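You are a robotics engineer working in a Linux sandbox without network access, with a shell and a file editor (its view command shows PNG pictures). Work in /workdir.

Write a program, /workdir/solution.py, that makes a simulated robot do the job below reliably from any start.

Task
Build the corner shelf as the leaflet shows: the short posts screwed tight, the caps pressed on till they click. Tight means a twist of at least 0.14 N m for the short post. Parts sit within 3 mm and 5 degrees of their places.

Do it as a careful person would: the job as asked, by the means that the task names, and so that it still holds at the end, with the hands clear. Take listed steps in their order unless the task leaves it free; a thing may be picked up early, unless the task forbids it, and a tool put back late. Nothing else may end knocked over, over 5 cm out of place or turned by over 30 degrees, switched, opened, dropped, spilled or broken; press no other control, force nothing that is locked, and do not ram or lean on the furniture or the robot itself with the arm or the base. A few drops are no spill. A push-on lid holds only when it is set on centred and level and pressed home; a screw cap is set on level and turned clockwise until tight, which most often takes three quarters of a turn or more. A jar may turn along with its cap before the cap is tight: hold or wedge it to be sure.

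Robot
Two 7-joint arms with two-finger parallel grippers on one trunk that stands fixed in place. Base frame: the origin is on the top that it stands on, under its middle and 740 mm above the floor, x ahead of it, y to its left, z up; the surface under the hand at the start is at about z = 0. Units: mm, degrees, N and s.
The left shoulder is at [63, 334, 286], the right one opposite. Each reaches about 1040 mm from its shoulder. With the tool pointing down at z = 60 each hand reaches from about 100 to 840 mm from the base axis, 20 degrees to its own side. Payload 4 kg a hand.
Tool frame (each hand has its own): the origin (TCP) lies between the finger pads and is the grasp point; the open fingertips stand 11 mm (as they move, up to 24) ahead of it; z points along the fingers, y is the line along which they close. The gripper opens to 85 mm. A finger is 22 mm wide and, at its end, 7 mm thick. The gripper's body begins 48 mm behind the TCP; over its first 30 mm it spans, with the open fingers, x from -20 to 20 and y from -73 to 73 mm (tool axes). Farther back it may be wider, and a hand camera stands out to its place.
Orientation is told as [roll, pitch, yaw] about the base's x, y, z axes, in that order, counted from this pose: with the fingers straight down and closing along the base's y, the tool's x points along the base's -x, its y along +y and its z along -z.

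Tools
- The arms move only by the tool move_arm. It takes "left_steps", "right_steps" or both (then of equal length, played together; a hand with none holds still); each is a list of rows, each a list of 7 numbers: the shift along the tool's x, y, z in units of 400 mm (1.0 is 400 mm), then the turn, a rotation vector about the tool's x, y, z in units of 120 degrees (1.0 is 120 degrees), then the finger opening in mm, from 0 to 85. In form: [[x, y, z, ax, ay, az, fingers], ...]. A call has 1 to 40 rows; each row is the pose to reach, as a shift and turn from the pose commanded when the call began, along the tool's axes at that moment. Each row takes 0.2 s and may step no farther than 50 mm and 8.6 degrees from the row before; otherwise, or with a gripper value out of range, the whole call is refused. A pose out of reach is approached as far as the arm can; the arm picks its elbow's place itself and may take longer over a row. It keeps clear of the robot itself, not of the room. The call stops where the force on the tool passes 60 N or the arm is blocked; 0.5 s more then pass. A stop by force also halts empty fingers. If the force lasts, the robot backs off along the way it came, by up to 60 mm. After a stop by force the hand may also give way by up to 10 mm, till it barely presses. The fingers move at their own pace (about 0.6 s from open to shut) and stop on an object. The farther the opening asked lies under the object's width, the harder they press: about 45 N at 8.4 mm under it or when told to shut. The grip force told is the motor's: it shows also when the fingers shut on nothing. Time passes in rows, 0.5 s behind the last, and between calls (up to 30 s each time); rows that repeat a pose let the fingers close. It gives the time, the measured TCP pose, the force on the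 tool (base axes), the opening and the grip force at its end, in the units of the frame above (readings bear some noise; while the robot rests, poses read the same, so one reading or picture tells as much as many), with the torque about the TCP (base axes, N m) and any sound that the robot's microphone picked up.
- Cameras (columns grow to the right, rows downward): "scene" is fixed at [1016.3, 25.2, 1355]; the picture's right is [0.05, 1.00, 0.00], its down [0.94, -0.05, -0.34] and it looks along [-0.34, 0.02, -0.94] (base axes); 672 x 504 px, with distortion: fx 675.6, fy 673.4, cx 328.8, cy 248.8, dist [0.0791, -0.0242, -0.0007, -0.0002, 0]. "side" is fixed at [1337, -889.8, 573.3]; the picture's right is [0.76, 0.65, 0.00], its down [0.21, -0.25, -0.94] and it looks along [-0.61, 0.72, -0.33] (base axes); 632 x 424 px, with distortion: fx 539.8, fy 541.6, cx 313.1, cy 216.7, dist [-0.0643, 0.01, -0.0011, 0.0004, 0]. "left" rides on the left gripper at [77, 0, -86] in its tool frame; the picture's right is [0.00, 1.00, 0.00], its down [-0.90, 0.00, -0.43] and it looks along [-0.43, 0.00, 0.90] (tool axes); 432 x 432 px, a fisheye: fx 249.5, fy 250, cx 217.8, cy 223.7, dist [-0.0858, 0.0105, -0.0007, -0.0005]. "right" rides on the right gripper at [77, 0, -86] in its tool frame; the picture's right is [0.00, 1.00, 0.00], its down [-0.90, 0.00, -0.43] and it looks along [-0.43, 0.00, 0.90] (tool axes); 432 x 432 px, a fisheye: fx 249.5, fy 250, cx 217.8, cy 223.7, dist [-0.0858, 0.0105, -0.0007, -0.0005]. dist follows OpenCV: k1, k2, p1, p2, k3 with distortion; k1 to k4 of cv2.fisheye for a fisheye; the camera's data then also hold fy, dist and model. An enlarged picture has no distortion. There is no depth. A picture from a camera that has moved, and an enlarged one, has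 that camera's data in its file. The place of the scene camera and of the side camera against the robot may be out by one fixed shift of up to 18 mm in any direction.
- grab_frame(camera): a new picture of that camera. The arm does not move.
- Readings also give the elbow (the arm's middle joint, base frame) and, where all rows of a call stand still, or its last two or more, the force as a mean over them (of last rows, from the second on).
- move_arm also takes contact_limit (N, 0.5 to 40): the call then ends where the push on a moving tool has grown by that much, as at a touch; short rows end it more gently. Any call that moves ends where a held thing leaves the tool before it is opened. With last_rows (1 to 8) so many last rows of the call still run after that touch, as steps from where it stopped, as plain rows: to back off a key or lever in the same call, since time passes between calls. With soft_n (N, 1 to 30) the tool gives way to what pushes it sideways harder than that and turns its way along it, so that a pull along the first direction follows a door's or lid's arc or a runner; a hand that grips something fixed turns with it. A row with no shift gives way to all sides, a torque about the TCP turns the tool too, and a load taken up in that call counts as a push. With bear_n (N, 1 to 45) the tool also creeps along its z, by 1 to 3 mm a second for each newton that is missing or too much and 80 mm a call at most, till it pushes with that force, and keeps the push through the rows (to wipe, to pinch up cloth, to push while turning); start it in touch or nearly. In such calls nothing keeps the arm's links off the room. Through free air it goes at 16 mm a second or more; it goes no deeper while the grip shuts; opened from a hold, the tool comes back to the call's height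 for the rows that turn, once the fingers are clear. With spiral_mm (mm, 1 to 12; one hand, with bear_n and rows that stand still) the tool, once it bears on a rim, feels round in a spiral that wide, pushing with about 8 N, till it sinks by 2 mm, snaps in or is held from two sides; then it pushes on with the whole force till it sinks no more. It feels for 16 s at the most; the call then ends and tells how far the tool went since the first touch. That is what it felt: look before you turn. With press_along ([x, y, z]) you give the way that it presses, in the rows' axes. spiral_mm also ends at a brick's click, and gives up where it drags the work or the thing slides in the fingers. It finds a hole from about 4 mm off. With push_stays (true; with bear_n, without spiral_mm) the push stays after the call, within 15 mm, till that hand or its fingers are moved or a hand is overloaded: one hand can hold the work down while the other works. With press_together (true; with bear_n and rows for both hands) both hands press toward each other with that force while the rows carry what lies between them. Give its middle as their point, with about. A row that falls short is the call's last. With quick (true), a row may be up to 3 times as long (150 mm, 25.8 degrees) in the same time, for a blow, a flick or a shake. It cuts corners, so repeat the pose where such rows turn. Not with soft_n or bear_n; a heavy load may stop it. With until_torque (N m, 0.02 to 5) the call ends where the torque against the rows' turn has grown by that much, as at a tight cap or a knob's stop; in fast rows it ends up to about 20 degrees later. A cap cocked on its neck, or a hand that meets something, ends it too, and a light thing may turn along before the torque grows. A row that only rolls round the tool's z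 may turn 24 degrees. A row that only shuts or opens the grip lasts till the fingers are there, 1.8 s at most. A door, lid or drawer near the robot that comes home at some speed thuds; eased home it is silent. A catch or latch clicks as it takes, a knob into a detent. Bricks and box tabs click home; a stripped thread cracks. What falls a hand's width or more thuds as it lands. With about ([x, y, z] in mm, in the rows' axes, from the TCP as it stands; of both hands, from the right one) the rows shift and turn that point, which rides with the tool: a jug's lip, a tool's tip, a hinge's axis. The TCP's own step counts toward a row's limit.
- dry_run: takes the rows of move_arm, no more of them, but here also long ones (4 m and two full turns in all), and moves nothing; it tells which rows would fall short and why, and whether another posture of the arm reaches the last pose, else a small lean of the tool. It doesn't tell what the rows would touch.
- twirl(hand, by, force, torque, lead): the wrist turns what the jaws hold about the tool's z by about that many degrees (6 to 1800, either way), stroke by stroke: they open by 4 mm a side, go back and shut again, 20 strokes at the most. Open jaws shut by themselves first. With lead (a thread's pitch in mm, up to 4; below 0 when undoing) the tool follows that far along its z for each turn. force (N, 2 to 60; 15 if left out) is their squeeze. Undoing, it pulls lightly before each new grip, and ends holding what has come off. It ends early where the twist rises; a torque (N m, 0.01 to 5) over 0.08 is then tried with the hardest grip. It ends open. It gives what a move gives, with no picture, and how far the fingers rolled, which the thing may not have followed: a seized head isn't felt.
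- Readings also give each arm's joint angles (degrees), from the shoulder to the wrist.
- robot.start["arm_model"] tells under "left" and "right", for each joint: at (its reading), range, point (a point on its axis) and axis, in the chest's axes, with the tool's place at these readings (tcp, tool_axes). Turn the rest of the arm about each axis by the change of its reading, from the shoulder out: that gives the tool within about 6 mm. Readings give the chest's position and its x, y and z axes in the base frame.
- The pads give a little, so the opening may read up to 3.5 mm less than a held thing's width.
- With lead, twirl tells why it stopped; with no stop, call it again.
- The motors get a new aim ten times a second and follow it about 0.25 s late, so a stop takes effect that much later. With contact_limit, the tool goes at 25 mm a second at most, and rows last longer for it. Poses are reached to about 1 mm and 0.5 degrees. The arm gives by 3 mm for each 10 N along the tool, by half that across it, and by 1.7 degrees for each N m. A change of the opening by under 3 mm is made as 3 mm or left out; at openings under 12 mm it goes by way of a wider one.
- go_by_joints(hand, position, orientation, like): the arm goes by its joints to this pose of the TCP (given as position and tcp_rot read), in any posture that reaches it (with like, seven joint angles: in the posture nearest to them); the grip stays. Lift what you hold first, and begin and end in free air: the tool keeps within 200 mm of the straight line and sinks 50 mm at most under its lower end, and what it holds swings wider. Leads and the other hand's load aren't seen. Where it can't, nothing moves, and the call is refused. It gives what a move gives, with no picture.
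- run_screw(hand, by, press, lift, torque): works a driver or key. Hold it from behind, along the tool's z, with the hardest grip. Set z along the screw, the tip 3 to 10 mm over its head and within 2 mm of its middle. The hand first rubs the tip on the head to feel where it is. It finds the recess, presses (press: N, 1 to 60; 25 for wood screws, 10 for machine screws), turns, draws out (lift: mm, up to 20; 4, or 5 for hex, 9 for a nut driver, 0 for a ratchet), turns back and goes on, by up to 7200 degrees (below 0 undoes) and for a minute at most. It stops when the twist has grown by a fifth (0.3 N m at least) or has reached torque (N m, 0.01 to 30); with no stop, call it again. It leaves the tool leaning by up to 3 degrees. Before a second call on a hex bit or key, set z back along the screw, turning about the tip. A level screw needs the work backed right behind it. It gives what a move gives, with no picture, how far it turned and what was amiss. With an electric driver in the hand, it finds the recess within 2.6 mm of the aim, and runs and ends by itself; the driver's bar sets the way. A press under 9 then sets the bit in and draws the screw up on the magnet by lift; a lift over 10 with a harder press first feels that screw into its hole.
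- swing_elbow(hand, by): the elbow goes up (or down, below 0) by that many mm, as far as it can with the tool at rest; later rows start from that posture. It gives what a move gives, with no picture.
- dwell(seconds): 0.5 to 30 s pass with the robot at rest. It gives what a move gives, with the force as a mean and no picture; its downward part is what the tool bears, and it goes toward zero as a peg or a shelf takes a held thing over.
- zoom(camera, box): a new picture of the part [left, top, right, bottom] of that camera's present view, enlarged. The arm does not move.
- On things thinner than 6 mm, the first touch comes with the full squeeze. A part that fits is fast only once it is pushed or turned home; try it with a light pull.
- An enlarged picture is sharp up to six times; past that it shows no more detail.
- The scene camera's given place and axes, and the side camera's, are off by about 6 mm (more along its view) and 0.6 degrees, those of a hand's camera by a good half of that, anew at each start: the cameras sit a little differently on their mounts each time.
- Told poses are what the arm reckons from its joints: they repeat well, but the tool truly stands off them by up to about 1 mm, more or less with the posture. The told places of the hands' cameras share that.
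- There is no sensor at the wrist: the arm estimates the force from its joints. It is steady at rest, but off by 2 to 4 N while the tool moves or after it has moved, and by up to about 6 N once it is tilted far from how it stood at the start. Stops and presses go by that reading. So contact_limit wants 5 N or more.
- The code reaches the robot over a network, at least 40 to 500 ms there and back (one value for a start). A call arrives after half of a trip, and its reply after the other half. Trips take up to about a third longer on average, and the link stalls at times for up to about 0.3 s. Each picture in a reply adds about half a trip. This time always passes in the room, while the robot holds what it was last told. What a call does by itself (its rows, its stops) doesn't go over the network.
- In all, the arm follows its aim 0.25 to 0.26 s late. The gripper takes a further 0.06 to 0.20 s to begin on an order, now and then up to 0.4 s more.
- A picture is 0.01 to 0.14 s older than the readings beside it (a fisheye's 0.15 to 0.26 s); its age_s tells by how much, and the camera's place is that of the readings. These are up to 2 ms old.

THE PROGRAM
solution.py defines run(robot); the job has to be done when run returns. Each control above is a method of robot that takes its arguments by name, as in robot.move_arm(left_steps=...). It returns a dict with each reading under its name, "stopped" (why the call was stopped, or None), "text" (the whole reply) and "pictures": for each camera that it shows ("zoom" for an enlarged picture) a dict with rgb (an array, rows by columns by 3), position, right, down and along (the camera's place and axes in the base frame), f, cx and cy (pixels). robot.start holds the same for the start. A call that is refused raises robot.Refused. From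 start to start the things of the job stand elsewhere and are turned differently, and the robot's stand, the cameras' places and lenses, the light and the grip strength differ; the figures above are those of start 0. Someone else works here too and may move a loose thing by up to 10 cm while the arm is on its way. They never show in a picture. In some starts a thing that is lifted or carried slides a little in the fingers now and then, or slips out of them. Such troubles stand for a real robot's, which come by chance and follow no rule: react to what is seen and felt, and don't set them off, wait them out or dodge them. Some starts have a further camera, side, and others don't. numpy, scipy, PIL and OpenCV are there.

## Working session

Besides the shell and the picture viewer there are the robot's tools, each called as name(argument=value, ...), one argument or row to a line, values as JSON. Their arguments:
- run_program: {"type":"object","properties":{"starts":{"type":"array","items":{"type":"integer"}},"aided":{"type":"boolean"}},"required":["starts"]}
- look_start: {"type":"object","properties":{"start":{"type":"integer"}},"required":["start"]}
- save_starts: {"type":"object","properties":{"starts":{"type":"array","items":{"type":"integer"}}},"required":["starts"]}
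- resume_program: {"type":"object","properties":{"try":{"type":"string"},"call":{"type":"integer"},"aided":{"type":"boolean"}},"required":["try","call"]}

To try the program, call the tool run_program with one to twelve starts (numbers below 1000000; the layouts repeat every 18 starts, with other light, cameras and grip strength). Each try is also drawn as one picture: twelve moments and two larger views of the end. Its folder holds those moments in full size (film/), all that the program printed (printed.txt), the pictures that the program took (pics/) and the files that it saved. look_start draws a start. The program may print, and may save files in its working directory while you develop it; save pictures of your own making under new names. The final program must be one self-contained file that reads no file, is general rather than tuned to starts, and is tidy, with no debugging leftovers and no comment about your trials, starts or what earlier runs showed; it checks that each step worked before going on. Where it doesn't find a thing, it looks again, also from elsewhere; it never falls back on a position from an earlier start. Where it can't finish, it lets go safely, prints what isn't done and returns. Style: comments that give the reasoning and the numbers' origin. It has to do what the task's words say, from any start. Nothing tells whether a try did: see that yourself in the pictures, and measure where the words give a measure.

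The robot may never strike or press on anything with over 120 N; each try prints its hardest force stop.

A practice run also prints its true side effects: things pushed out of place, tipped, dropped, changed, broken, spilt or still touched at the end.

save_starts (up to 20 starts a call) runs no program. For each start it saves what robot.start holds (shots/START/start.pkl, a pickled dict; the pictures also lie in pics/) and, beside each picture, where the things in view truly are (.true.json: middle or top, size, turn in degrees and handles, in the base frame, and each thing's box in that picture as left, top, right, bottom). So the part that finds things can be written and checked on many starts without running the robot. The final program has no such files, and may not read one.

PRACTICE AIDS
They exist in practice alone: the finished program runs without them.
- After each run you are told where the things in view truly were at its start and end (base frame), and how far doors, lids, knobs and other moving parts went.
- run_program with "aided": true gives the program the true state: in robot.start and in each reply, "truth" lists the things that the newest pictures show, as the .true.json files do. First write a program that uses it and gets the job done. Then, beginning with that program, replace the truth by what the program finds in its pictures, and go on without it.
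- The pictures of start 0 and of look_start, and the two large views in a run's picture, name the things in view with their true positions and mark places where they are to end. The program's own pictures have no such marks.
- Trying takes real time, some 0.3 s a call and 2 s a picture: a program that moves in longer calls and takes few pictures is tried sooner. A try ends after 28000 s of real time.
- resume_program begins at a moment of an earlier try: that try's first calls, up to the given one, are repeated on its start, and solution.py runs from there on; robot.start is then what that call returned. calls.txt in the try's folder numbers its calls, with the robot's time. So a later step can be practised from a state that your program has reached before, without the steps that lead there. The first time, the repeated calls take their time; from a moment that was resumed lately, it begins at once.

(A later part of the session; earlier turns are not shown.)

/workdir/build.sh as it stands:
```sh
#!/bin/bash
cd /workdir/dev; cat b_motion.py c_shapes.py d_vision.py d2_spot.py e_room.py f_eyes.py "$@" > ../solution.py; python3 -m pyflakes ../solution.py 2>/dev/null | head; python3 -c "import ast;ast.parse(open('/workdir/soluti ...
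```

run_program(
  starts=[810,812,813,815,816,817,819,820,821,823,824,825],
)

```text
start 810: the program ran to its end; ended at 1800 s after 965 calls; force stops 0; side effects: none; picture: runs/051_start810/film.png
truly, at the start (base frame, mm): holed tier middle [450.0, -190.0, 53.0], turned 90.0 degrees; holed tier middle [450.0, 320.0, 53.0], turned 90.0 degrees; long post middle [600.0, 270.0, 72.0], turned 90.0 degrees; long post middle [600.0, 335.0, 72.0], turned 90.0 degrees; long post middle [600.0, 400.0, 72.0], turned 90.0 degrees; short post middle [465.0, -302.0, 27.0], turned 127.0 degrees; post cap middle [628.0, 197.0, 24.0], turned -46.0 degrees; short post middle [533.0, -339.0, 27.0], turned -96.0 degrees; post cap middle [566.0, 90.0, 24.0], turned 53.0 degrees; short post middle [659.0, -60.0, 27.0], turned 14.0 degrees; post cap middle [474.0, 190.0, 24.0], turned 154.0 degrees; studded bottom tier middle [450.0, 65.0, 32.0], turned 90.0 degrees; corner shelf kit board middle [495.0, 65.0, 20.0], turned 90.0 degrees; corner shelf leaflet middle [198.0, 64.0, 133.0], turned 89.0 degrees
truly, at the end (base frame, mm): holed tier middle [450.0, 66.0, 219.0], turned 89.0 degrees; holed tier middle [450.0, 66.0, 115.0], turned 90.0 degrees; long post middle [506.0, 6.0, 168.0], turned 52.0 degrees; long post middle [391.0, 122.0, 168.0], turned 44.0 degrees; long post middle [390.0, 8.0, 168.0], turned 53.0 degrees; short post middle [391.0, 123.0, 80.0], turned -75.0 degrees; post cap middle [390.0, 8.0, 225.0], turned 42.0 degrees; short post middle [505.0, 7.0, 80.0], turned -75.0 degrees; post cap middle [506.0, 6.0, 225.0], turned 59.0 degrees; short post middle [390.0, 8.0, 80.0], turned -39.0 degrees; post cap middle [391.0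, 122.0, 225.0], turned -114.0 degrees; seat cover middle [288.0, 669.0, 58.0], its own corners [[418.0, 786.0, 59.0], [170.0, 791.0, 59.0], [163.0, 559.0, 59.0], [411.0, 554.0, 59.0]], 100% lying open; stool seat board middle [290.0, 670.0, 49.0], turned 180.0 degrees
truly, parts that move: island right top drawer slides from 0 (shut) to 351 (open) mm: 0 at the start, 0 to 0 on the way, 0 at the end

start 812: the program ran to its end; ended at 2870 s after 1908 calls; force stops 0; side effects: cor short3 on the floor; picture: runs/051_start812/film.png
truly, at the start (base frame, mm): holed tier middle [450.0, -190.0, 53.0], turned 90.0 degrees; holed tier middle [450.0, 320.0, 53.0], turned 90.0 degrees; long post middle [600.0, 270.0, 72.0], turned 90.0 degrees; long post middle [600.0, 335.0, 72.0], turned 90.0 degrees; long post middle [600.0, 400.0, 72.0], turned 90.0 degrees; short post middle [692.0, -136.0, 15.0], turned -43.0 degrees; post cap middle [609.0, 212.0, 24.0], turned 17.0 degrees; short post middle [538.0, -51.0, 27.0], turned 163.0 degrees; post cap middle [479.0, -64.0, 24.0], turned 116.0 degrees; short post middle [599.0, -332.0, 27.0], turned 98.0 degrees; post cap middle [515.0, 178.0, 24.0], turned 90.0 degrees; studded bottom tier middle [450.0, 65.0, 32.0], turned 90.0 degrees; corner shelf kit board middle [495.0, 65.0, 20.0], turned 90.0 degrees; corner shelf leaflet middle [178.0, 63.0, 133.0], turned 90.0 degrees; seat cover middle [288.0, 669.0, 58.0], its own corners [[418.0, 786.0, 59.0], [170.0, 791.0, 59.0], [163.0, 559.0, 59.0], [411.0, 554.0, 59.0]], 100% lying open; stool seat board middle [290.0, 670.0, 49.0], turned 180.0 degrees
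truly, at the end (base frame, mm): holed tier middle [450.0, -190.0, 53.0], turned 90.0 degrees; holed tier middle [450.0, 320.0, 53.0], turned 90.0 degrees; long post middle [600.0, 270.0, 72.0], turned 90.0 degrees; long post middle [600.0, 335.0, 72.0], turned 90.0 degrees; long post middle [600.0, 400.0, 72.0], turned 90.0 degrees; short post middle [505.0, 6.0, 80.0], turned -74.0 degrees; post cap middle [609.0, 212.0, 24.0], turned 17.0 degrees; short post middle [390.0, 5.0, 80.0], turned -44.0 degrees; post cap middle [479.0, -64.0, 24.0], turned 116.0 degrees; short post middle [576.0, -728.0, -728.0], turned -63.0 degrees; post cap middle [515.0, 178.0, 24.0], turned 90.0 degrees; seat cover middle [288.0, 669.0, 58.0], its own corners [[418.0, 786.0, 59.0], [170.0, 791.0, 59.0], [163.0, 559.0, 59.0], [411.0, 554.0, 59.0]], 100% lying open; stool seat board middle [290.0, 670.0, 49.0], turned 180.0 degrees
truly, parts that move: first panel cam turns from 0 (shut) to 170 (open) degrees: -0 at the start, -0 to -0 on the way, -0 at the end; island right top drawer slides from 0 (shut) to 351 (open) mm: 0 at the start, 0 to 0 on the way, 0 at the end
Not done: short post, holed tier, long post, long post, long post, holed tier, cap, cap, cap. Last trouble: no short post is to be seen

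start 813: the program ran to its end; ended at 1576 s after 863 calls; force stops 0; side effects: none; picture: runs/051_start813/film.png
truly, at the start (base frame, mm): holed tier middle [450.0, -190.0, 53.0], turned 90.0 degrees; holed tier middle [450.0, 320.0, 53.0], turned 90.0 degrees; long post middle [600.0, 270.0, 72.0], turned 90.0 degrees; long post middle [600.0, 335.0, 72.0], turned 90.0 degrees; long post middle [600.0, 400.0, 72.0], turned 90.0 degrees; short post middle [594.0, 53.0, 27.0], turned -137.0 degrees; post cap middle [682.0, 86.0, 9.0], turned 13.0 degrees; short post middle [520.0, -325.0, 27.0], turned -135.0 degrees; post cap middle [675.0, 329.0, 9.0], turned 130.0 degrees; short post middle [624.0, -363.0, 18.0], turned -59.0 degrees; post cap middle [524.0, 414.0, 24.0], turned -75.0 degrees; corner shelf leaflet middle [184.0, 53.0, 133.0], turned 92.0 degrees; studded bottom tier middle [450.0, 65.0, 32.0], turned 90.0 degrees; seat cover middle [289.0, 669.0, 58.0], its own corners [[418.0, 786.0, 59.0], [170.0, 791.0, 59.0], [163.0, 558.0, 59.0], [411.0, 554.0, 59.0]], 100% lying open; stool seat board middle [290.0, 670.0, 49.0], turned 180.0 degrees; corner shelf kit board middle [495.0, 65.0, 20.0], turned 90.0 degrees
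truly, at the end (base frame, mm): holed tier middle [449.0, 64.0, 219.0], turned 90.0 degrees; holed tier middle [450.0, 64.0, 115.0], turned 89.0 degrees; long post middle [390.0, 121.0, 168.0], turned 60.0 degrees; long post middle [505.0, 5.0, 168.0], turned 57.0 degrees; long post middle [389.0, 6.0, 168.0], turned 45.0 degrees; short post middle [505.0, 5.0, 80.0], turned -74.0 degrees; post cap middle [390.0, 121.0, 225.0], turned -2.0 degrees; short post middle [390.0, 6.0, 80.0], turned -15.0 degrees; post cap middle [389.0, 6.0, 225.0], turned 144.0 degrees; short post middle [391.0, 121.0, 80.0], turned -62.0 degrees; post cap middle [505.0, 5.0, 225.0], turned -34.0 degrees; seat cover middle [289.0, 669.0, 58.0], its own corners [[418.0, 786.0, 59.0], [170.0, 791.0, 59.0], [163.0, 558.0, 59.0], [411.0, 554.0, 59.0]], 100% lying open; stool seat board middle [290.0, 670.0, 49.0], turned 180.0 degrees
truly, parts that move: island right top drawer slides from 0 (shut) to 351 (open) mm: 0 at the start, 0 to 0 on the way, 0 at the end; first panel cam turns from 0 (shut) to 170 (open) degrees: -0 at the start, -0 to -0 on the way, -0 at the end

start 815: the program ran to its end; ended at 1640 s after 875 calls; force stops 0; side effects: none; picture: runs/051_start815/film.png
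truly, at the start (base frame, mm): holed tier middle [400.0, -240.0, 53.0], turned 90.0 degrees; holed tier middle [400.0, 270.0, 53.0], turned 90.0 degrees; long post middle [550.0, 220.0, 72.0], turned 90.0 degrees; long post middle [550.0, 285.0, 72.0], turned 90.0 degrees; long post middle [550.0, 350.0, 72.0], turned 90.0 degrees; short post middle [631.0, -236.0, 12.0], turned -87.0 degrees; post cap middle [582.0, 101.0, 24.0], turned 149.0 degrees; short post middle [532.0, -206.0, 27.0], turned -31.0 degrees; post cap middle [562.0, -96.0, 24.0], turned -23.0 degrees; short post middle [633.0, -44.0, 12.0], turned 105.0 degrees; post cap middle [488.0, -146.0, 24.0], turned -67.0 degrees; studded bottom tier middle [400.0, 15.0, 32.0], turned 90.0 degrees; corner shelf kit board middle [445.0, 15.0, 20.0], turned 90.0 degrees; corner shelf leaflet middle [160.0, 15.0, 133.0], turned 90.0 degrees
truly, at the end (base frame, mm): holed tier middle [401.0, 15.0, 219.0], turned 91.0 degrees; holed tier middle [401.0, 16.0, 115.0], turned 90.0 degrees; long post middle [341.0, 71.0, 168.0], turned 67.0 degrees; long post middle [456.0, -44.0, 168.0], turned 46.0 degrees; long post middle [341.0, -44.0, 168.0], turned 48.0 degrees; short post middle [341.0, 71.0, 80.0], turned -76.0 degrees; post cap middle [341.0, 71.0, 225.0], turned 134.0 degrees; short post middle [456.0, -43.0, 80.0], turned -104.0 degrees; post cap middle [456.0, -44.0, 225.0], turned 10.0 degrees; short post middle [341.0, -44.0, 80.0], turned 48.0 degrees; post cap middle [341.0, -44.0, 225.0], turned -28.0 degrees; seat cover middle [239.0, 619.0, 58.0], its own corners [[368.0, 736.0, 59.0], [120.0, 741.0, 59.0], [113.0, 508.0, 59.0], [361.0, 504.0, 59.0]], 100% lying open; stool seat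 board middle [240.0, 620.0, 49.0], turned 180.0 degrees
truly, parts that move: island right top drawer slides from 0 (shut) to 351 (open) mm: 0 at the start, 0 to 0 on the way, 0 at the end

start 816: the program ran to its end; ended at 1560 s after 831 calls; force stops 0; side effects: none; picture: runs/051_start816/film.png
truly, at the start (base frame, mm): holed tier middle [450.0, -290.0, 53.0], turned 90.0 degrees; holed tier middle [450.0, 220.0, 53.0], turned 90.0 degrees; long post middle [600.0, 170.0, 72.0], turned 90.0 degrees; long post middle [600.0, 235.0, 72.0], turned 90.0 degrees; long post middle [600.0, 300.0, 72.0], turned 90.0 degrees; short post middle [683.0, -201.0, 15.0], turned -57.0 degrees; post cap middle [535.0, -393.0, 24.0], turned -132.0 degrees; short post middle [646.0, -428.0, 27.0], turned 88.0 degrees; post cap middle [685.0, -105.0, 9.0], turned -160.0 degrees; short post middle [562.0, -163.0, 27.0], turned 142.0 degrees; post cap middle [554.0, 167.0, 24.0], turned -52.0 degrees; studded bottom tier middle [450.0, -35.0, 32.0], turned 90.0 degrees; corner shelf kit board middle [495.0, -35.0, 20.0], turned 90.0 degrees; corner shelf leaflet middle [194.0, -37.0, 133.0], turned 92.0 degrees
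truly, at the end (base frame, mm): holed tier middle [451.0, -34.0, 219.0], turned 90.0 degrees; holed tier middle [451.0, -34.0, 115.0], turned 90.0 degrees; long post middle [391.0, 22.0, 168.0], turned 69.0 degrees; long post middle [506.0, -93.0, 168.0], turned -29.0 degrees; long post middle [391.0, -94.0, 168.0], turned 43.0 degrees; short post middle [392.0, -93.0, 80.0], turned -43.0 degrees; post cap middle [506.0, -93.0, 225.0], turned -75.0 degrees; short post middle [507.0, -93.0, 80.0], turned -75.0 degrees; post cap middle [391.0, 22.0, 225.0], turned 49.0 degrees; short post middle [392.0, 22.0, 80.0], turned -53.0 degrees; post cap middle [391.0, -94.0, 225.0], turned -45.0 degrees; seat cover middle [289.0, 569.0, 58.0], its own corners [[418.0, 686.0, 59.0], [170.0, 691.0, 59.0], [163.0, 458.0, 59.0], [411.0, 454.0, 59.0]], 100% lying open; stool seat board middle [290.0, 570.0, 49.0], turned 180.0 degrees
truly, parts that move: island right top drawer slides from 0 (shut) to 351 (open) mm: 0 at the start, 0 to 0 on the way, 0 at the end; first panel cam turns from 0 (shut) to 170 (open) degrees: -0 at the start, -0 to -0 on the way, -0 at the end

start 817: the program ran to its end; ended at 1506 s after 863 calls; force stops 0; side effects: none; picture: runs/051_start817/film.png
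truly, at the start (base frame, mm): holed tier middle [450.0, -190.0, 53.0], turned 90.0 degrees; holed tier middle [450.0, 320.0, 53.0], turned 90.0 degrees; long post middle [600.0, 270.0, 72.0], turned 90.0 degrees; long post middle [600.0, 335.0, 72.0], turned 90.0 degrees; long post middle [600.0, 400.0, 72.0], turned 90.0 degrees; short post middle [487.0, -55.0, 27.0], turned 95.0 degrees; post cap middle [513.0, -130.0, 24.0], turned -173.0 degrees; short post middle [616.0, -279.0, 27.0], turned 162.0 degrees; post cap middle [677.0, 244.0, 9.0], turned 153.0 degrees; short post middle [705.0, 83.0, 12.0], turned 91.0 degrees; post cap middle [548.0, 191.0, 24.0], turned 45.0 degrees; corner shelf leaflet middle [193.0, 54.0, 133.0], turned 93.0 degrees; studded bottom tier middle [450.0, 65.0, 32.0], turned 90.0 degrees; corner shelf kit board middle [495.0, 65.0, 20.0], turned 90.0 degrees; seat cover middle [289.0, 669.0, 58.0], its own corners [[418.0, 786.0, 59.0], [170.0, 791.0, 59.0], [163.0, 558.0, 59.0], [411.0, 554.0, 59.0]], 100% lying open; stool seat board middle [290.0, 670.0, 49.0], turned 180.0 degrees
truly, at the end (base frame, mm): holed tier middle [450.0, 64.0, 115.0], turned 89.0 degrees; holed tier middle [450.0, 64.0, 219.0], turned 90.0 degrees; long post middle [505.0, 5.0, 168.0], turned 53.0 degrees; long post middle [390.0, 5.0, 168.0], turned 55.0 degrees; long post middle [391.0, 121.0, 168.0], turned 46.0 degrees; short post middle [391.0, 121.0, 80.0], turned -75.0 degrees; post cap middle [505.0, 5.0, 225.0], turned -147.0 degrees; short post middle [505.0, 5.0, 80.0], turned -106.0 degrees; post cap middle [390.0, 5.0, 225.0], turned -174.0 degrees; short post middle [390.0, 6.0, 80.0], turned 59.0 degrees; post cap middle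 [391.0, 121.0, 225.0], turned 31.0 degrees; seat cover middle [289.0, 669.0, 58.0], its own corners [[418.0, 786.0, 59.0], [170.0, 791.0, 59.0], [163.0, 558.0, 59.0], [411.0, 554.0, 59.0]], 100% lying open; stool seat board middle [290.0, 670.0, 49.0], turned 180.0 degrees
truly, parts that move: first panel cam turns from 0 (shut) to 170 (open) degrees: -0 at the start, -0 to -0 on the way, -0 at the end; island right top drawer slides from 0 (shut) to 351 (open) mm: 0 at the start, 0 to 0 on the way, 0 at the end

start 819: the program ran to its end; ended at 1575 s after 969 calls; force stops 0; side effects: none; picture: runs/051_start819/film.png
truly, at the start (base frame, mm): holed tier middle [450.0, -190.0, 53.0], turned 90.0 degrees; holed tier middle [450.0, 320.0, 53.0], turned 90.0 degrees; long post middle [600.0, 270.0, 72.0], turned 90.0 degrees; long post middle [600.0, 335.0, 72.0], turned 90.0 degrees; long post middle [600.0, 400.0, 72.0], turned 90.0 degrees; short post middle [608.0, -22.0, 27.0], turned 158.0 degrees; post cap middle [669.0, 65.0, 15.0], turned -46.0 degrees; short post middle [682.0, -272.0, 16.0], turned -65.0 degrees; post cap middle [555.0, 230.0, 24.0], turned 54.0 degrees; short post middle [571.0, -92.0, 27.0], turned 102.0 degrees; post cap middle [645.0, -172.0, 24.0], turned 35.0 degrees; studded bottom tier middle [450.0, 65.0, 32.0], turned 90.0 degrees; corner shelf kit board middle [495.0, 65.0, 20.0], turned 90.0 degrees; corner shelf leaflet middle [172.0, 55.0, 133.0], turned 89.0 degrees
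truly, at the end (base frame, mm): holed tier middle [451.0, 66.0, 219.0], turned 90.0 degrees; holed tier middle [452.0, 65.0, 115.0], turned 90.0 degrees; long post middle [507.0, 7.0, 168.0], turned 65.0 degrees; long post middle [392.0, 7.0, 168.0], turned 50.0 degrees; long post middle [392.0, 122.0, 168.0], turned 45.0 degrees; short post middle [392.0, 122.0, 80.0], turned -44.0 degrees; post cap middle [391.0, 122.0, 225.0], turned -45.0 degrees; short post middle [392.0, 7.0, 80.0], turned -42.0 degrees; post cap middle [392.0, 7.0, 225.0], turned 173.0 degrees; short post middle [507.0, 7.0, 80.0], turned 76.0 degrees; post cap middle [507.0, 7.0, 225.0], turned 82.0 degrees; seat cover middle [289.0, 669.0, 58.0], its own corners [[418.0, 786.0, 59.0], [170.0, 791.0, 59.0], [163.0, 558.0, 59.0], [411.0, 554.0, 59.0]], 100% lying open; stool seat board middle [290.0, 670.0, 49.0], turned 180.0 degrees
truly, parts that move: island right top drawer slides from 0 (shut) to 351 (open) mm: 0 at the start, 0 to 0 on the way, 0 at the end

start 820: the program ran to its end; ended at 1465 s after 855 calls; force stops 0; side effects: none; picture: runs/051_start820/film.png
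truly, at the start (base frame, mm): holed tier middle [450.0, -240.0, 53.0], turned 90.0 degrees; holed tier middle [450.0, 270.0, 53.0], turned 90.0 degrees; long post middle [600.0, 220.0, 72.0], turned 90.0 degrees; long post middle [600.0, 285.0, 72.0], turned 90.0 degrees; long post middle [600.0, 350.0, 72.0], turned 90.0 degrees; short post middle [594.0, -373.0, 27.0], turned -82.0 degrees; post cap middle [537.0, -215.0, 24.0], turned 107.0 degrees; short post middle [619.0, -126.0, 27.0], turned -75.0 degrees; post cap middle [545.0, -148.0, 24.0], turned 47.0 degrees; short post middle [629.0, -47.0, 27.0], turned 125.0 degrees; post cap middle [642.0, 197.0, 24.0], turned -67.0 degrees; studded bottom tier middle [450.0, 15.0, 32.0], turned 90.0 degrees; corner shelf kit board middle [495.0, 15.0, 20.0], turned 90.0 degrees; corner shelf leaflet middle [210.0, 15.0, 133.0], turned 90.0 degrees
truly, at the end (base frame, mm): holed tier middle [449.0, 16.0, 219.0], turned 90.0 degrees; holed tier middle [450.0, 15.0, 115.0], turned 90.0 degrees; long post middle [390.0, 72.0, 168.0], turned 73.0 degrees; long post middle [505.0, -43.0, 168.0], turned 47.0 degrees; long post middle [390.0, -44.0, 168.0], turned 47.0 degrees; short post middle [390.0, -43.0, 80.0], turned -30.0 degrees; post cap middle [390.0, 72.0, 225.0], turned -119.0 degrees; short post middle [505.0, -44.0, 80.0], turned -90.0 degrees; post cap middle [505.0, -43.0, 225.0], turned 44.0 degrees; short post middle [390.0, 72.0, 80.0], turned -64.0 degrees; post cap middle [390.0, -43.0, 225.0], turned -34.0 degrees; seat cover middle [289.0, 619.0, 58.0], its own corners [[418.0, 736.0, 59.0], [170.0, 741.0, 59.0], [163.0, 508.0, 59.0], [411.0, 504.0, 59.0]], 100% lying open; stool seat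 board middle [290.0, 620.0, 49.0], turned 180.0 degrees

start 821: the program ran to its end; ended at 1635 s after 967 calls; force stops 0; side effects: none; picture: runs/051_start821/film.png
truly, at the start (base frame, mm): holed tier middle [450.0, -190.0, 53.0], turned 90.0 degrees; holed tier middle [450.0, 320.0, 53.0], turned 90.0 degrees; long post middle [600.0, 270.0, 72.0], turned 90.0 degrees; long post middle [600.0, 335.0, 72.0], turned 90.0 degrees; long post middle [600.0, 400.0, 72.0], turned 90.0 degrees; short post middle [688.0, 19.0, 12.0], turned 7.0 degrees; post cap middle [613.0, -59.0, 24.0], turned -44.0 degrees; short post middle [537.0, -329.0, 27.0], turned -7.0 degrees; post cap middle [549.0, 296.0, 24.0], turned -165.0 degrees; short post middle [655.0, -284.0, 27.0], turned -55.0 degrees; post cap middle [673.0, -47.0, 9.0], turned 150.0 degrees; studded bottom tier middle [450.0, 65.0, 32.0], turned 90.0 degrees; corner shelf kit board middle [495.0, 65.0, 20.0], turned 90.0 degrees; corner shelf leaflet middle [191.0, 61.0, 133.0], turned 89.0 degrees
truly, at the end (base frame, mm): holed tier middle [450.0, 65.0, 115.0], turned 89.0 degrees; holed tier middle [451.0, 65.0, 219.0], turned 89.0 degrees; long post middle [506.0, 5.0, 168.0], turned 66.0 degrees; long post middle [393.0, 122.0, 168.0], turned -170.0 degrees; long post middle [391.0, 7.0, 168.0], turned 52.0 degrees; short post middle [393.0, 122.0, 80.0], turned 135.0 degrees; post cap middle [506.0, 5.0, 225.0], turned -16.0 degrees; short post middle [506.0, 5.0, 80.0], turned -75.0 degrees; post cap middle [391.0, 7.0, 225.0], turned -176.0 degrees; short post middle [391.0, 7.0, 80.0], turned -21.0 degrees; post cap middle [393.0, 122.0, 225.0], turned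 -32.0 degrees; seat cover middle [288.0, 669.0, 58.0], its own corners [[418.0, 786.0, 59.0], [170.0, 791.0, 59.0], [163.0, 559.0, 59.0], [411.0, 554.0, 59.0]], 100% lying open; stool seat board middle [290.0, 670.0, 49.0], turned 180.0 degrees
truly, parts that move: island right top drawer slides from 0 (shut) to 351 (open) mm: 0 at the start, 0 to 0 on the way, 0 at the end

start 823: the program ran to its end; ended at 1523 s after 836 calls; force stops 0; side effects: none; picture: runs/051_start823/film.png
truly, at the start (base frame, mm): holed tier middle [450.0, -190.0, 53.0], turned 90.0 degrees; holed tier middle [450.0, 320.0, 53.0], turned 90.0 degrees; long post middle [600.0, 270.0, 72.0], turned 90.0 degrees; long post middle [600.0, 335.0, 72.0], turned 90.0 degrees; long post middle [600.0, 400.0, 72.0], turned 90.0 degrees; short post middle [535.0, -321.0, 27.0], turned -158.0 degrees; post cap middle [683.0, -130.0, 9.0], turned -172.0 degrees; short post middle [635.0, 31.0, 27.0], turned 81.0 degrees; post cap middle [638.0, -254.0, 24.0], turned 24.0 degrees; short post middle [590.0, -363.0, 12.0], turned 15.0 degrees; post cap middle [574.0, -164.0, 24.0], turned 29.0 degrees; studded bottom tier middle [450.0, 65.0, 32.0], turned 90.0 degrees; corner shelf kit board middle [495.0, 65.0, 20.0], turned 90.0 degrees; corner shelf leaflet middle [185.0, 45.0, 133.0], turned 88.0 degrees
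truly, at the end (base frame, mm): holed tier middle [451.0, 66.0, 219.0], turned 90.0 degrees; holed tier middle [451.0, 67.0, 115.0], turned 90.0 degrees; long post middle [507.0, 7.0, 168.0], turned 69.0 degrees; long post middle [392.0, 7.0, 168.0], turned 54.0 degrees; long post middle [392.0, 122.0, 168.0], turned 52.0 degrees; short post middle [391.0, 122.0, 80.0], turned 41.0 degrees; post cap middle [392.0, 122.0, 225.0], turned 33.0 degrees; short post middle [392.0, 7.0, 80.0], turned 31.0 degrees; post cap middle [392.0, 7.0, 225.0], turned 158.0 degrees; short post middle [507.0, 7.0, 80.0], turned -99.0 degrees; post cap middle [507.0, 7.0, 225.0], turned 64.0 degrees; seat cover middle [288.0, 669.0, 58.0], its own corners [[418.0, 786.0, 59.0], [170.0, 791.0, 59.0], [163.0, 559.0, 59.0], [411.0, 554.0, 59.0]], 100% lying open; stool seat board middle [290.0, 670.0, 49.0], turned 180.0 degrees
truly, parts that move: first panel cam turns from 0 (shut) to 170 (open) degrees: -0 at the start, -0 to -0 on the way, -0 at the end; island right top drawer slides from 0 (shut) to 351 (open) mm: 0 at the start, 0 to 0 on the way, 0 at the end

start 824: the program ran to its end; ended at 1796 s after 824 calls; force stops 0; side effects: none; picture: runs/051_start824/film.png
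truly, at the start (base frame, mm): holed tier middle [450.0, -190.0, 53.0], turned 90.0 degrees; holed tier middle [450.0, 320.0, 53.0], turned 90.0 degrees; long post middle [600.0, 270.0, 72.0], turned 90.0 degrees; long post middle [600.0, 335.0, 72.0], turned 90.0 degrees; long post middle [600.0, 400.0, 72.0], turned 90.0 degrees; short post middle [641.0, -308.0, 27.0], turned 149.0 degrees; post cap middle [685.0, -191.0, 9.0], turned 24.0 degrees; short post middle [576.0, -166.0, 27.0], turned 48.0 degrees; post cap middle [569.0, 165.0, 24.0], turned 7.0 degrees; short post middle [550.0, -321.0, 27.0], turned 113.0 degrees; post cap middle [616.0, 174.0, 24.0], turned 81.0 degrees; studded bottom tier middle [450.0, 65.0, 32.0], turned 90.0 degrees; corner shelf kit board middle [495.0, 65.0, 20.0], turned 90.0 degrees; corner shelf leaflet middle [168.0, 21.0, 133.0], turned 89.0 degrees; seat cover middle [289.0, 669.0, 58.0], its own corners [[418.0, 786.0, 59.0], [170.0, 791.0, 59.0], [163.0, 558.0, 59.0], [411.0, 554.0, 59.0]], 100% lying open; stool seat board middle [290.0, 670.0, 49.0], turned 180.0 degrees
truly, at the end (base frame, mm): holed tier middle [450.0, 66.0, 219.0], turned 90.0 degrees; holed tier middle [450.0, 65.0, 115.0], turned 90.0 degrees; long post middle [390.0, 121.0, 168.0], turned 66.0 degrees; long post middle [506.0, 7.0, 168.0], turned 50.0 degrees; long post middle [391.0, 6.0, 168.0], turned 52.0 degrees; short post middle [391.0, 6.0, 80.0], turned -13.0 degrees; post cap middle [390.0, 121.0, 225.0], turned -114.0 degrees; short post middle [506.0, 7.0, 80.0], turned -135.0 degrees; post cap middle [506.0, 7.0, 225.0], turned 32.0 degrees; short post middle [390.0, 121.0, 80.0], turned -1.0 degrees; post cap middle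 [391.0, 6.0, 225.0], turned -39.0 degrees; seat cover middle [289.0, 669.0, 58.0], its own corners [[418.0, 786.0, 59.0], [170.0, 791.0, 59.0], [163.0, 558.0, 59.0], [411.0, 554.0, 59.0]], 100% lying open; stool seat board middle [290.0, 670.0, 49.0], turned 180.0 degrees
truly, parts that move: island right top drawer slides from 0 (shut) to 351 (open) mm: 0 at the start, 0 to 0 on the way, 0 at the end

start 825: the program ran to its end; ended at 1786 s after 905 calls; force stops 0; side effects: none; picture: runs/051_start825/film.png
truly, at the start (base frame, mm): holed tier middle [450.0, -190.0, 53.0], turned 90.0 degrees; holed tier middle [450.0, 320.0, 53.0], turned 90.0 degrees; long post middle [600.0, 270.0, 72.0], turned 90.0 degrees; long post middle [600.0, 335.0, 72.0], turned 90.0 degrees; long post middle [600.0, 400.0, 72.0], turned 90.0 degrees; short post middle [565.0, -267.0, 27.0], turned 47.0 degrees; post cap middle [579.0, 20.0, 24.0], turned 166.0 degrees; short post middle [568.0, -381.0, 12.0], turned -87.0 degrees; post cap middle [697.0, 53.0, 9.0], turned -101.0 degrees; short post middle [629.0, -139.0, 27.0], turned -129.0 degrees; post cap middle [641.0, 152.0, 24.0], turned 6.0 degrees; corner shelf leaflet middle [195.0, 55.0, 133.0], turned 89.0 degrees; studded bottom tier middle [450.0, 65.0, 32.0], turned 90.0 degrees; corner shelf kit board middle [495.0, 65.0, 20.0], turned 90.0 degrees
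truly, at the end (base frame, mm): holed tier middle [450.0, 65.0, 219.0], turned 90.0 degrees; holed tier middle [451.0, 65.0, 115.0], turned 90.0 degrees; long post middle [391.0, 6.0, 168.0], turned 44.0 degrees; long post middle [391.0, 121.0, 168.0], turned 60.0 degrees; long post middle [506.0, 6.0, 168.0], turned 47.0 degrees; short post middle [392.0, 121.0, 80.0], turned -75.0 degrees; post cap middle [506.0, 6.0, 225.0], turned -103.0 degrees; short post middle [506.0, 6.0, 80.0], turned 147.0 degrees; post cap middle [391.0, 121.0, 225.0], turned 16.0 degrees; short post middle [391.0, 6.0, 80.0], turned -31.0 degrees; post cap middle [391.0, 6.0, 225.0], turned 40.0 degrees; seat cover middle [289.0, 669.0, 58.0], its own corners [[418.0, 786.0, 59.0], [170.0, 791.0, 59.0], [163.0, 558.0, 59.0], [411.0, 554.0, 59.0]], 100% lying open; stool seat board middle [290.0, 670.0, 49.0], turned 180.0 degrees
truly, parts that move: first panel cam turns from 0 (shut) to 170 (open) degrees: -0 at the start, -0 to -0 on the way, -0 at the end; island right top drawer slides from 0 (shut) to 351 (open) mm: 0 at the start, 0 to 0 on the way, 0 at the end
```

```bash
cd /workdir && python3 - <<'EOF'
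import glob,cv2,numpy as np,itertools
cols=[]
for d in sorted(glob.glob('runs/051_start*')):
    L=[l.split() for l in open(d+'/calls.txt')]
    G=[]
    for k,g in itertools.groupby(L,key=lambda l:l[-1]):
        g=list(g)
        if k=='zoom' and len(g)>=4 and int(g[0][0])>130: G.append(int(g[0][0]))
    G=G[::2]
    zc=[int(l[0]) for l in L if l[-1]=='zoom']
    m=dict(zip(zc,sorted(glob.glob(d+'/pics/*_zoom.png'),key=lambda p:int(p.split('/')[-1].split('_')[0]))))
    if '812' in d: G=G[:1]
    for c in G:
        prev=[z for z in zc if z<c][-2:]
        print(d[-3:],c,prev,''.join({'move_arm':'m','dry_run':'d','dwell':'w','zoom':'Z','twirl':'T'}.get(l[-1],'?') for l in L[c-30:c-1]))
        col=np.vstack([cv2.resize(cv2.imread(m[z]),(130,130),interpolation=cv2.INTER_AREA) for z in prev+[c+1,c+2]])
        cv2.putText(col,f'{d[-3:]}@{c}',(2,14),0,0.5,(0,0,255),1); cols.append(col)
cv2.imwrite('/tmp/m3.png',np.hstack(cols))
EOF
```

```text
810 599 [576, 581] mwZdmwZmdmwZmmmmmmdmdmwmmmdmw
812 162 [145, 150] ZdmwZdmwZdmwZmdmwZmmmmwmmmdmw
819 221 [202, 207] ZZZdmwZdmwZmdmwZmmmmmmwmmmdmw
819 704 [687, 688] mwZdmwZmdmwZZZmmmmmmdmwmmmdmw
820 777 [752, 766] mwZwZmmmmmmwmmdmmwZmmmmmmmdmw
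821 583 [574, 575] mmmmmmmmmmdmwZZZdmwZZZwmmmdmw
825 617 [601, 602] dmwZdmwZmdmwZZZmmmmmdmwmmmdmw
```

View /tmp/m3.png

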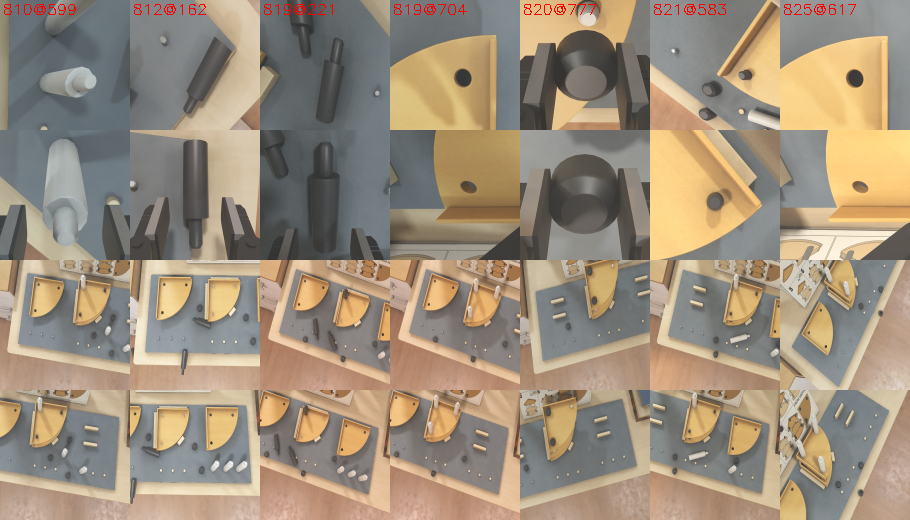

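```bash
cd /workdir && sed -n 146,161p runs/051_start812/calls.txt | awk '{printf "%s:%s@%s ", $1, substr($4,1,3), $2}'; cat > solution.py <<'EOF'
def run(robot):
    r = robot.start
    print(r["stopped"], r.get("heard"), {k: v for k, v in r.items() if k.startswith("right_")})
    r = robot.zoom(camera="right", box=[0, 0, 432, 432])
    print([(t["centre"], t.get("tilt"), t.get("yaw")) for t in r.get("truth", []) if "short" in t["name"]])
EOF
```

```text
146:mov@207.9 147:dry@208.2 148:mov@212.1 149:dwe@213.3 150:zoo@213.4 151:mov@215.1 152:mov@217.0 153:mov@218.1 154:mov@219.6 155:dwe@220.8 156:mov@221.9 157:mov@223.4 158:mov@225.7 159:dry@225.9 160:mov@228.4 161:dwe@229.6 
```

resume_program(
  try="051_start812",
  call=153,
  aided=true,
)

```text
start 812: the program ran to its end; ended at 218 s after 1 calls; force stops 0; side effects: cor short3 is still touched; picture: runs/052_start812/film.png
truly, at the start (base frame, mm): holed tier middle [450.0, -190.0, 53.0], turned 90.0 degrees; holed tier middle [450.0, 320.0, 53.0], turned 90.0 degrees; long post middle [600.0, 270.0, 72.0], turned 90.0 degrees; long post middle [600.0, 335.0, 72.0], turned 90.0 degrees; long post middle [600.0, 400.0, 72.0], turned 90.0 degrees; short post middle [692.0, -136.0, 15.0], turned -43.0 degrees; post cap middle [609.0, 212.0, 24.0], turned 17.0 degrees; short post middle [538.0, -51.0, 27.0], turned 163.0 degrees; post cap middle [479.0, -64.0, 24.0], turned 116.0 degrees; short post middle [599.0, -332.0, 27.0], turned 98.0 degrees; post cap middle [515.0, 178.0, 24.0], turned 90.0 degrees; studded bottom tier middle [450.0, 65.0, 32.0], turned 90.0 degrees; corner shelf kit board middle [495.0, 65.0, 20.0], turned 90.0 degrees; corner shelf leaflet middle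 [178.0, 63.0, 133.0], turned 90.0 degrees; seat cover middle [288.0, 669.0, 58.0], its own corners [[418.0, 786.0, 59.0], [170.0, 791.0, 59.0], [163.0, 559.0, 59.0], [411.0, 554.0, 59.0]], 100% lying open; stool seat board middle [290.0, 670.0, 49.0], turned 180.0 degrees
truly, at the end (base frame, mm): holed tier middle [450.0, -190.0, 53.0], turned 90.0 degrees; holed tier middle [450.0, 320.0, 53.0], turned 90.0 degrees; long post middle [600.0, 270.0, 72.0], turned 90.0 degrees; long post middle [600.0, 335.0, 72.0], turned 90.0 degrees; long post middle [600.0, 400.0, 72.0], turned 90.0 degrees; short post middle [692.0, -136.0, 15.0], turned -43.0 degrees; post cap middle [609.0, 212.0, 24.0], turned 17.0 degrees; short post middle [538.0, -51.0, 27.0], turned 163.0 degrees; post cap middle [479.0, -64.0, 24.0], turned 116.0 degrees; short post middle [599.0, -332.0, 27.0], turned 98.0 degrees; post cap middle [515.0, 178.0, 24.0], turned 90.0 degrees; corner shelf kit board middle [495.0, 65.0, 20.0], turned 90.0 degrees; studded bottom tier middle [450.0, 65.0, 32.0], turned 90.0 degrees; seat cover middle [288.0, 669.0, 58.0], its own corners [[418.0, 786.0, 59.0], [170.0, 791.0, 59.0], [163.0, 559.0, 59.0], [411.0, 554.0, 59.0]], 100% lying open; stool seat board middle [290.0, 670.0, 49.0], turned 180.0 degrees
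truly, parts that move: first panel cam turns from 0 (shut) to 170 (open) degrees: -0 at the start, -0 to -0 on the way, -0 at the end
None None {'right_position': [598.4, -331.3, 43.1], 'right_tcp_rot': [0.0, 37.0, -171.9], 'right_contact_force': [-2.2, -0.8, 0.8], 'right_mean force': [-2.18, -0.86, 0.89], 'right_ft_torque': [0.39, -0.33, 0.1], 'right_grip_width': 23.7, 'right_grasp_force': 46.1, 'right_joint angles': [-26.6, 47.8, -30.8, 123.7, -24.1, -25.8, 45.5], 'right_elbow': [333.8, -474.2, 570.9]}
[([692.0, -136.0, 15.0], 108, -43.0), ([538.0, -51.0, 27.0], 90, 163.0), ([599.0, -331.0, 27.0], 90, 98.0)]
```

resume_program(
  try="051_start812",
  call=154,
  aided=true,
)

```text
start 812: the program ran to its end; ended at 220 s after 1 calls; force stops 0; side effects: cor short3 is still touched; picture: runs/053_start812/film.png
truly, at the start (base frame, mm): holed tier middle [450.0, -190.0, 53.0], turned 90.0 degrees; holed tier middle [450.0, 320.0, 53.0], turned 90.0 degrees; long post middle [600.0, 270.0, 72.0], turned 90.0 degrees; long post middle [600.0, 335.0, 72.0], turned 90.0 degrees; long post middle [600.0, 400.0, 72.0], turned 90.0 degrees; short post middle [692.0, -136.0, 15.0], turned -43.0 degrees; post cap middle [609.0, 212.0, 24.0], turned 17.0 degrees; short post middle [538.0, -51.0, 27.0], turned 163.0 degrees; post cap middle [479.0, -64.0, 24.0], turned 116.0 degrees; short post middle [599.0, -332.0, 27.0], turned 98.0 degrees; post cap middle [515.0, 178.0, 24.0], turned 90.0 degrees; studded bottom tier middle [450.0, 65.0, 32.0], turned 90.0 degrees; corner shelf kit board middle [495.0, 65.0, 20.0], turned 90.0 degrees; corner shelf leaflet middle [178.0, 63.0, 133.0], turned 90.0 degrees; seat cover middle [288.0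, 669.0, 58.0], its own corners [[418.0, 786.0, 59.0], [170.0, 791.0, 59.0], [163.0, 559.0, 59.0], [411.0, 554.0, 59.0]], 100% lying open; stool seat board middle [290.0, 670.0, 49.0], turned 180.0 degrees
truly, at the end (base frame, mm): holed tier middle [450.0, -190.0, 53.0], turned 90.0 degrees; holed tier middle [450.0, 320.0, 53.0], turned 90.0 degrees; long post middle [600.0, 270.0, 72.0], turned 90.0 degrees; long post middle [600.0, 335.0, 72.0], turned 90.0 degrees; long post middle [600.0, 400.0, 72.0], turned 90.0 degrees; short post middle [692.0, -136.0, 15.0], turned -43.0 degrees; post cap middle [609.0, 212.0, 24.0], turned 17.0 degrees; short post middle [538.0, -51.0, 27.0], turned 163.0 degrees; post cap middle [479.0, -64.0, 24.0], turned 116.0 degrees; short post middle [599.0, -331.0, 67.0], turned 98.0 degrees; post cap middle [515.0, 178.0, 24.0], turned 90.0 degrees; corner shelf kit board middle [495.0, 65.0, 20.0], turned 90.0 degrees; studded bottom tier middle [450.0, 65.0, 32.0], turned 90.0 degrees; seat cover middle [288.0, 669.0, 58.0], its own corners [[418.0, 786.0, 59.0], [170.0, 791.0, 59.0], [163.0, 559.0, 59.0], [411.0, 554.0, 59.0]], 100% lying open; stool seat board middle [290.0, 670.0, 49.0], turned 180.0 degrees
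None None {'right_position': [598.4, -331.9, 83.0], 'right_tcp_rot': [0.0, 37.1, -171.9], 'right_contact_force': [-3.4, 0.0, 0.2], 'right_ft_torque': [0.08, -0.47, -0.37], 'right_grip_width': 23.7, 'right_grasp_force': 45.8, 'right_joint angles': [-25.7, 40.4, -29.2, 123.3, -27.2, -18.6, 45.6], 'right_elbow': [300.9, -453.1, 607.9]}
[([692.0, -136.0, 15.0], 108, -43.0), ([538.0, -51.0, 27.0], 90, 163.0), ([599.0, -332.0, 67.0], 90, 98.0)]
```

```bash
cd /workdir && ./build.sh g_job.py h_build.py && cmp solution.py runs/051_start825/solution.py && echo "final file restored"
```

```text
final file restored
```

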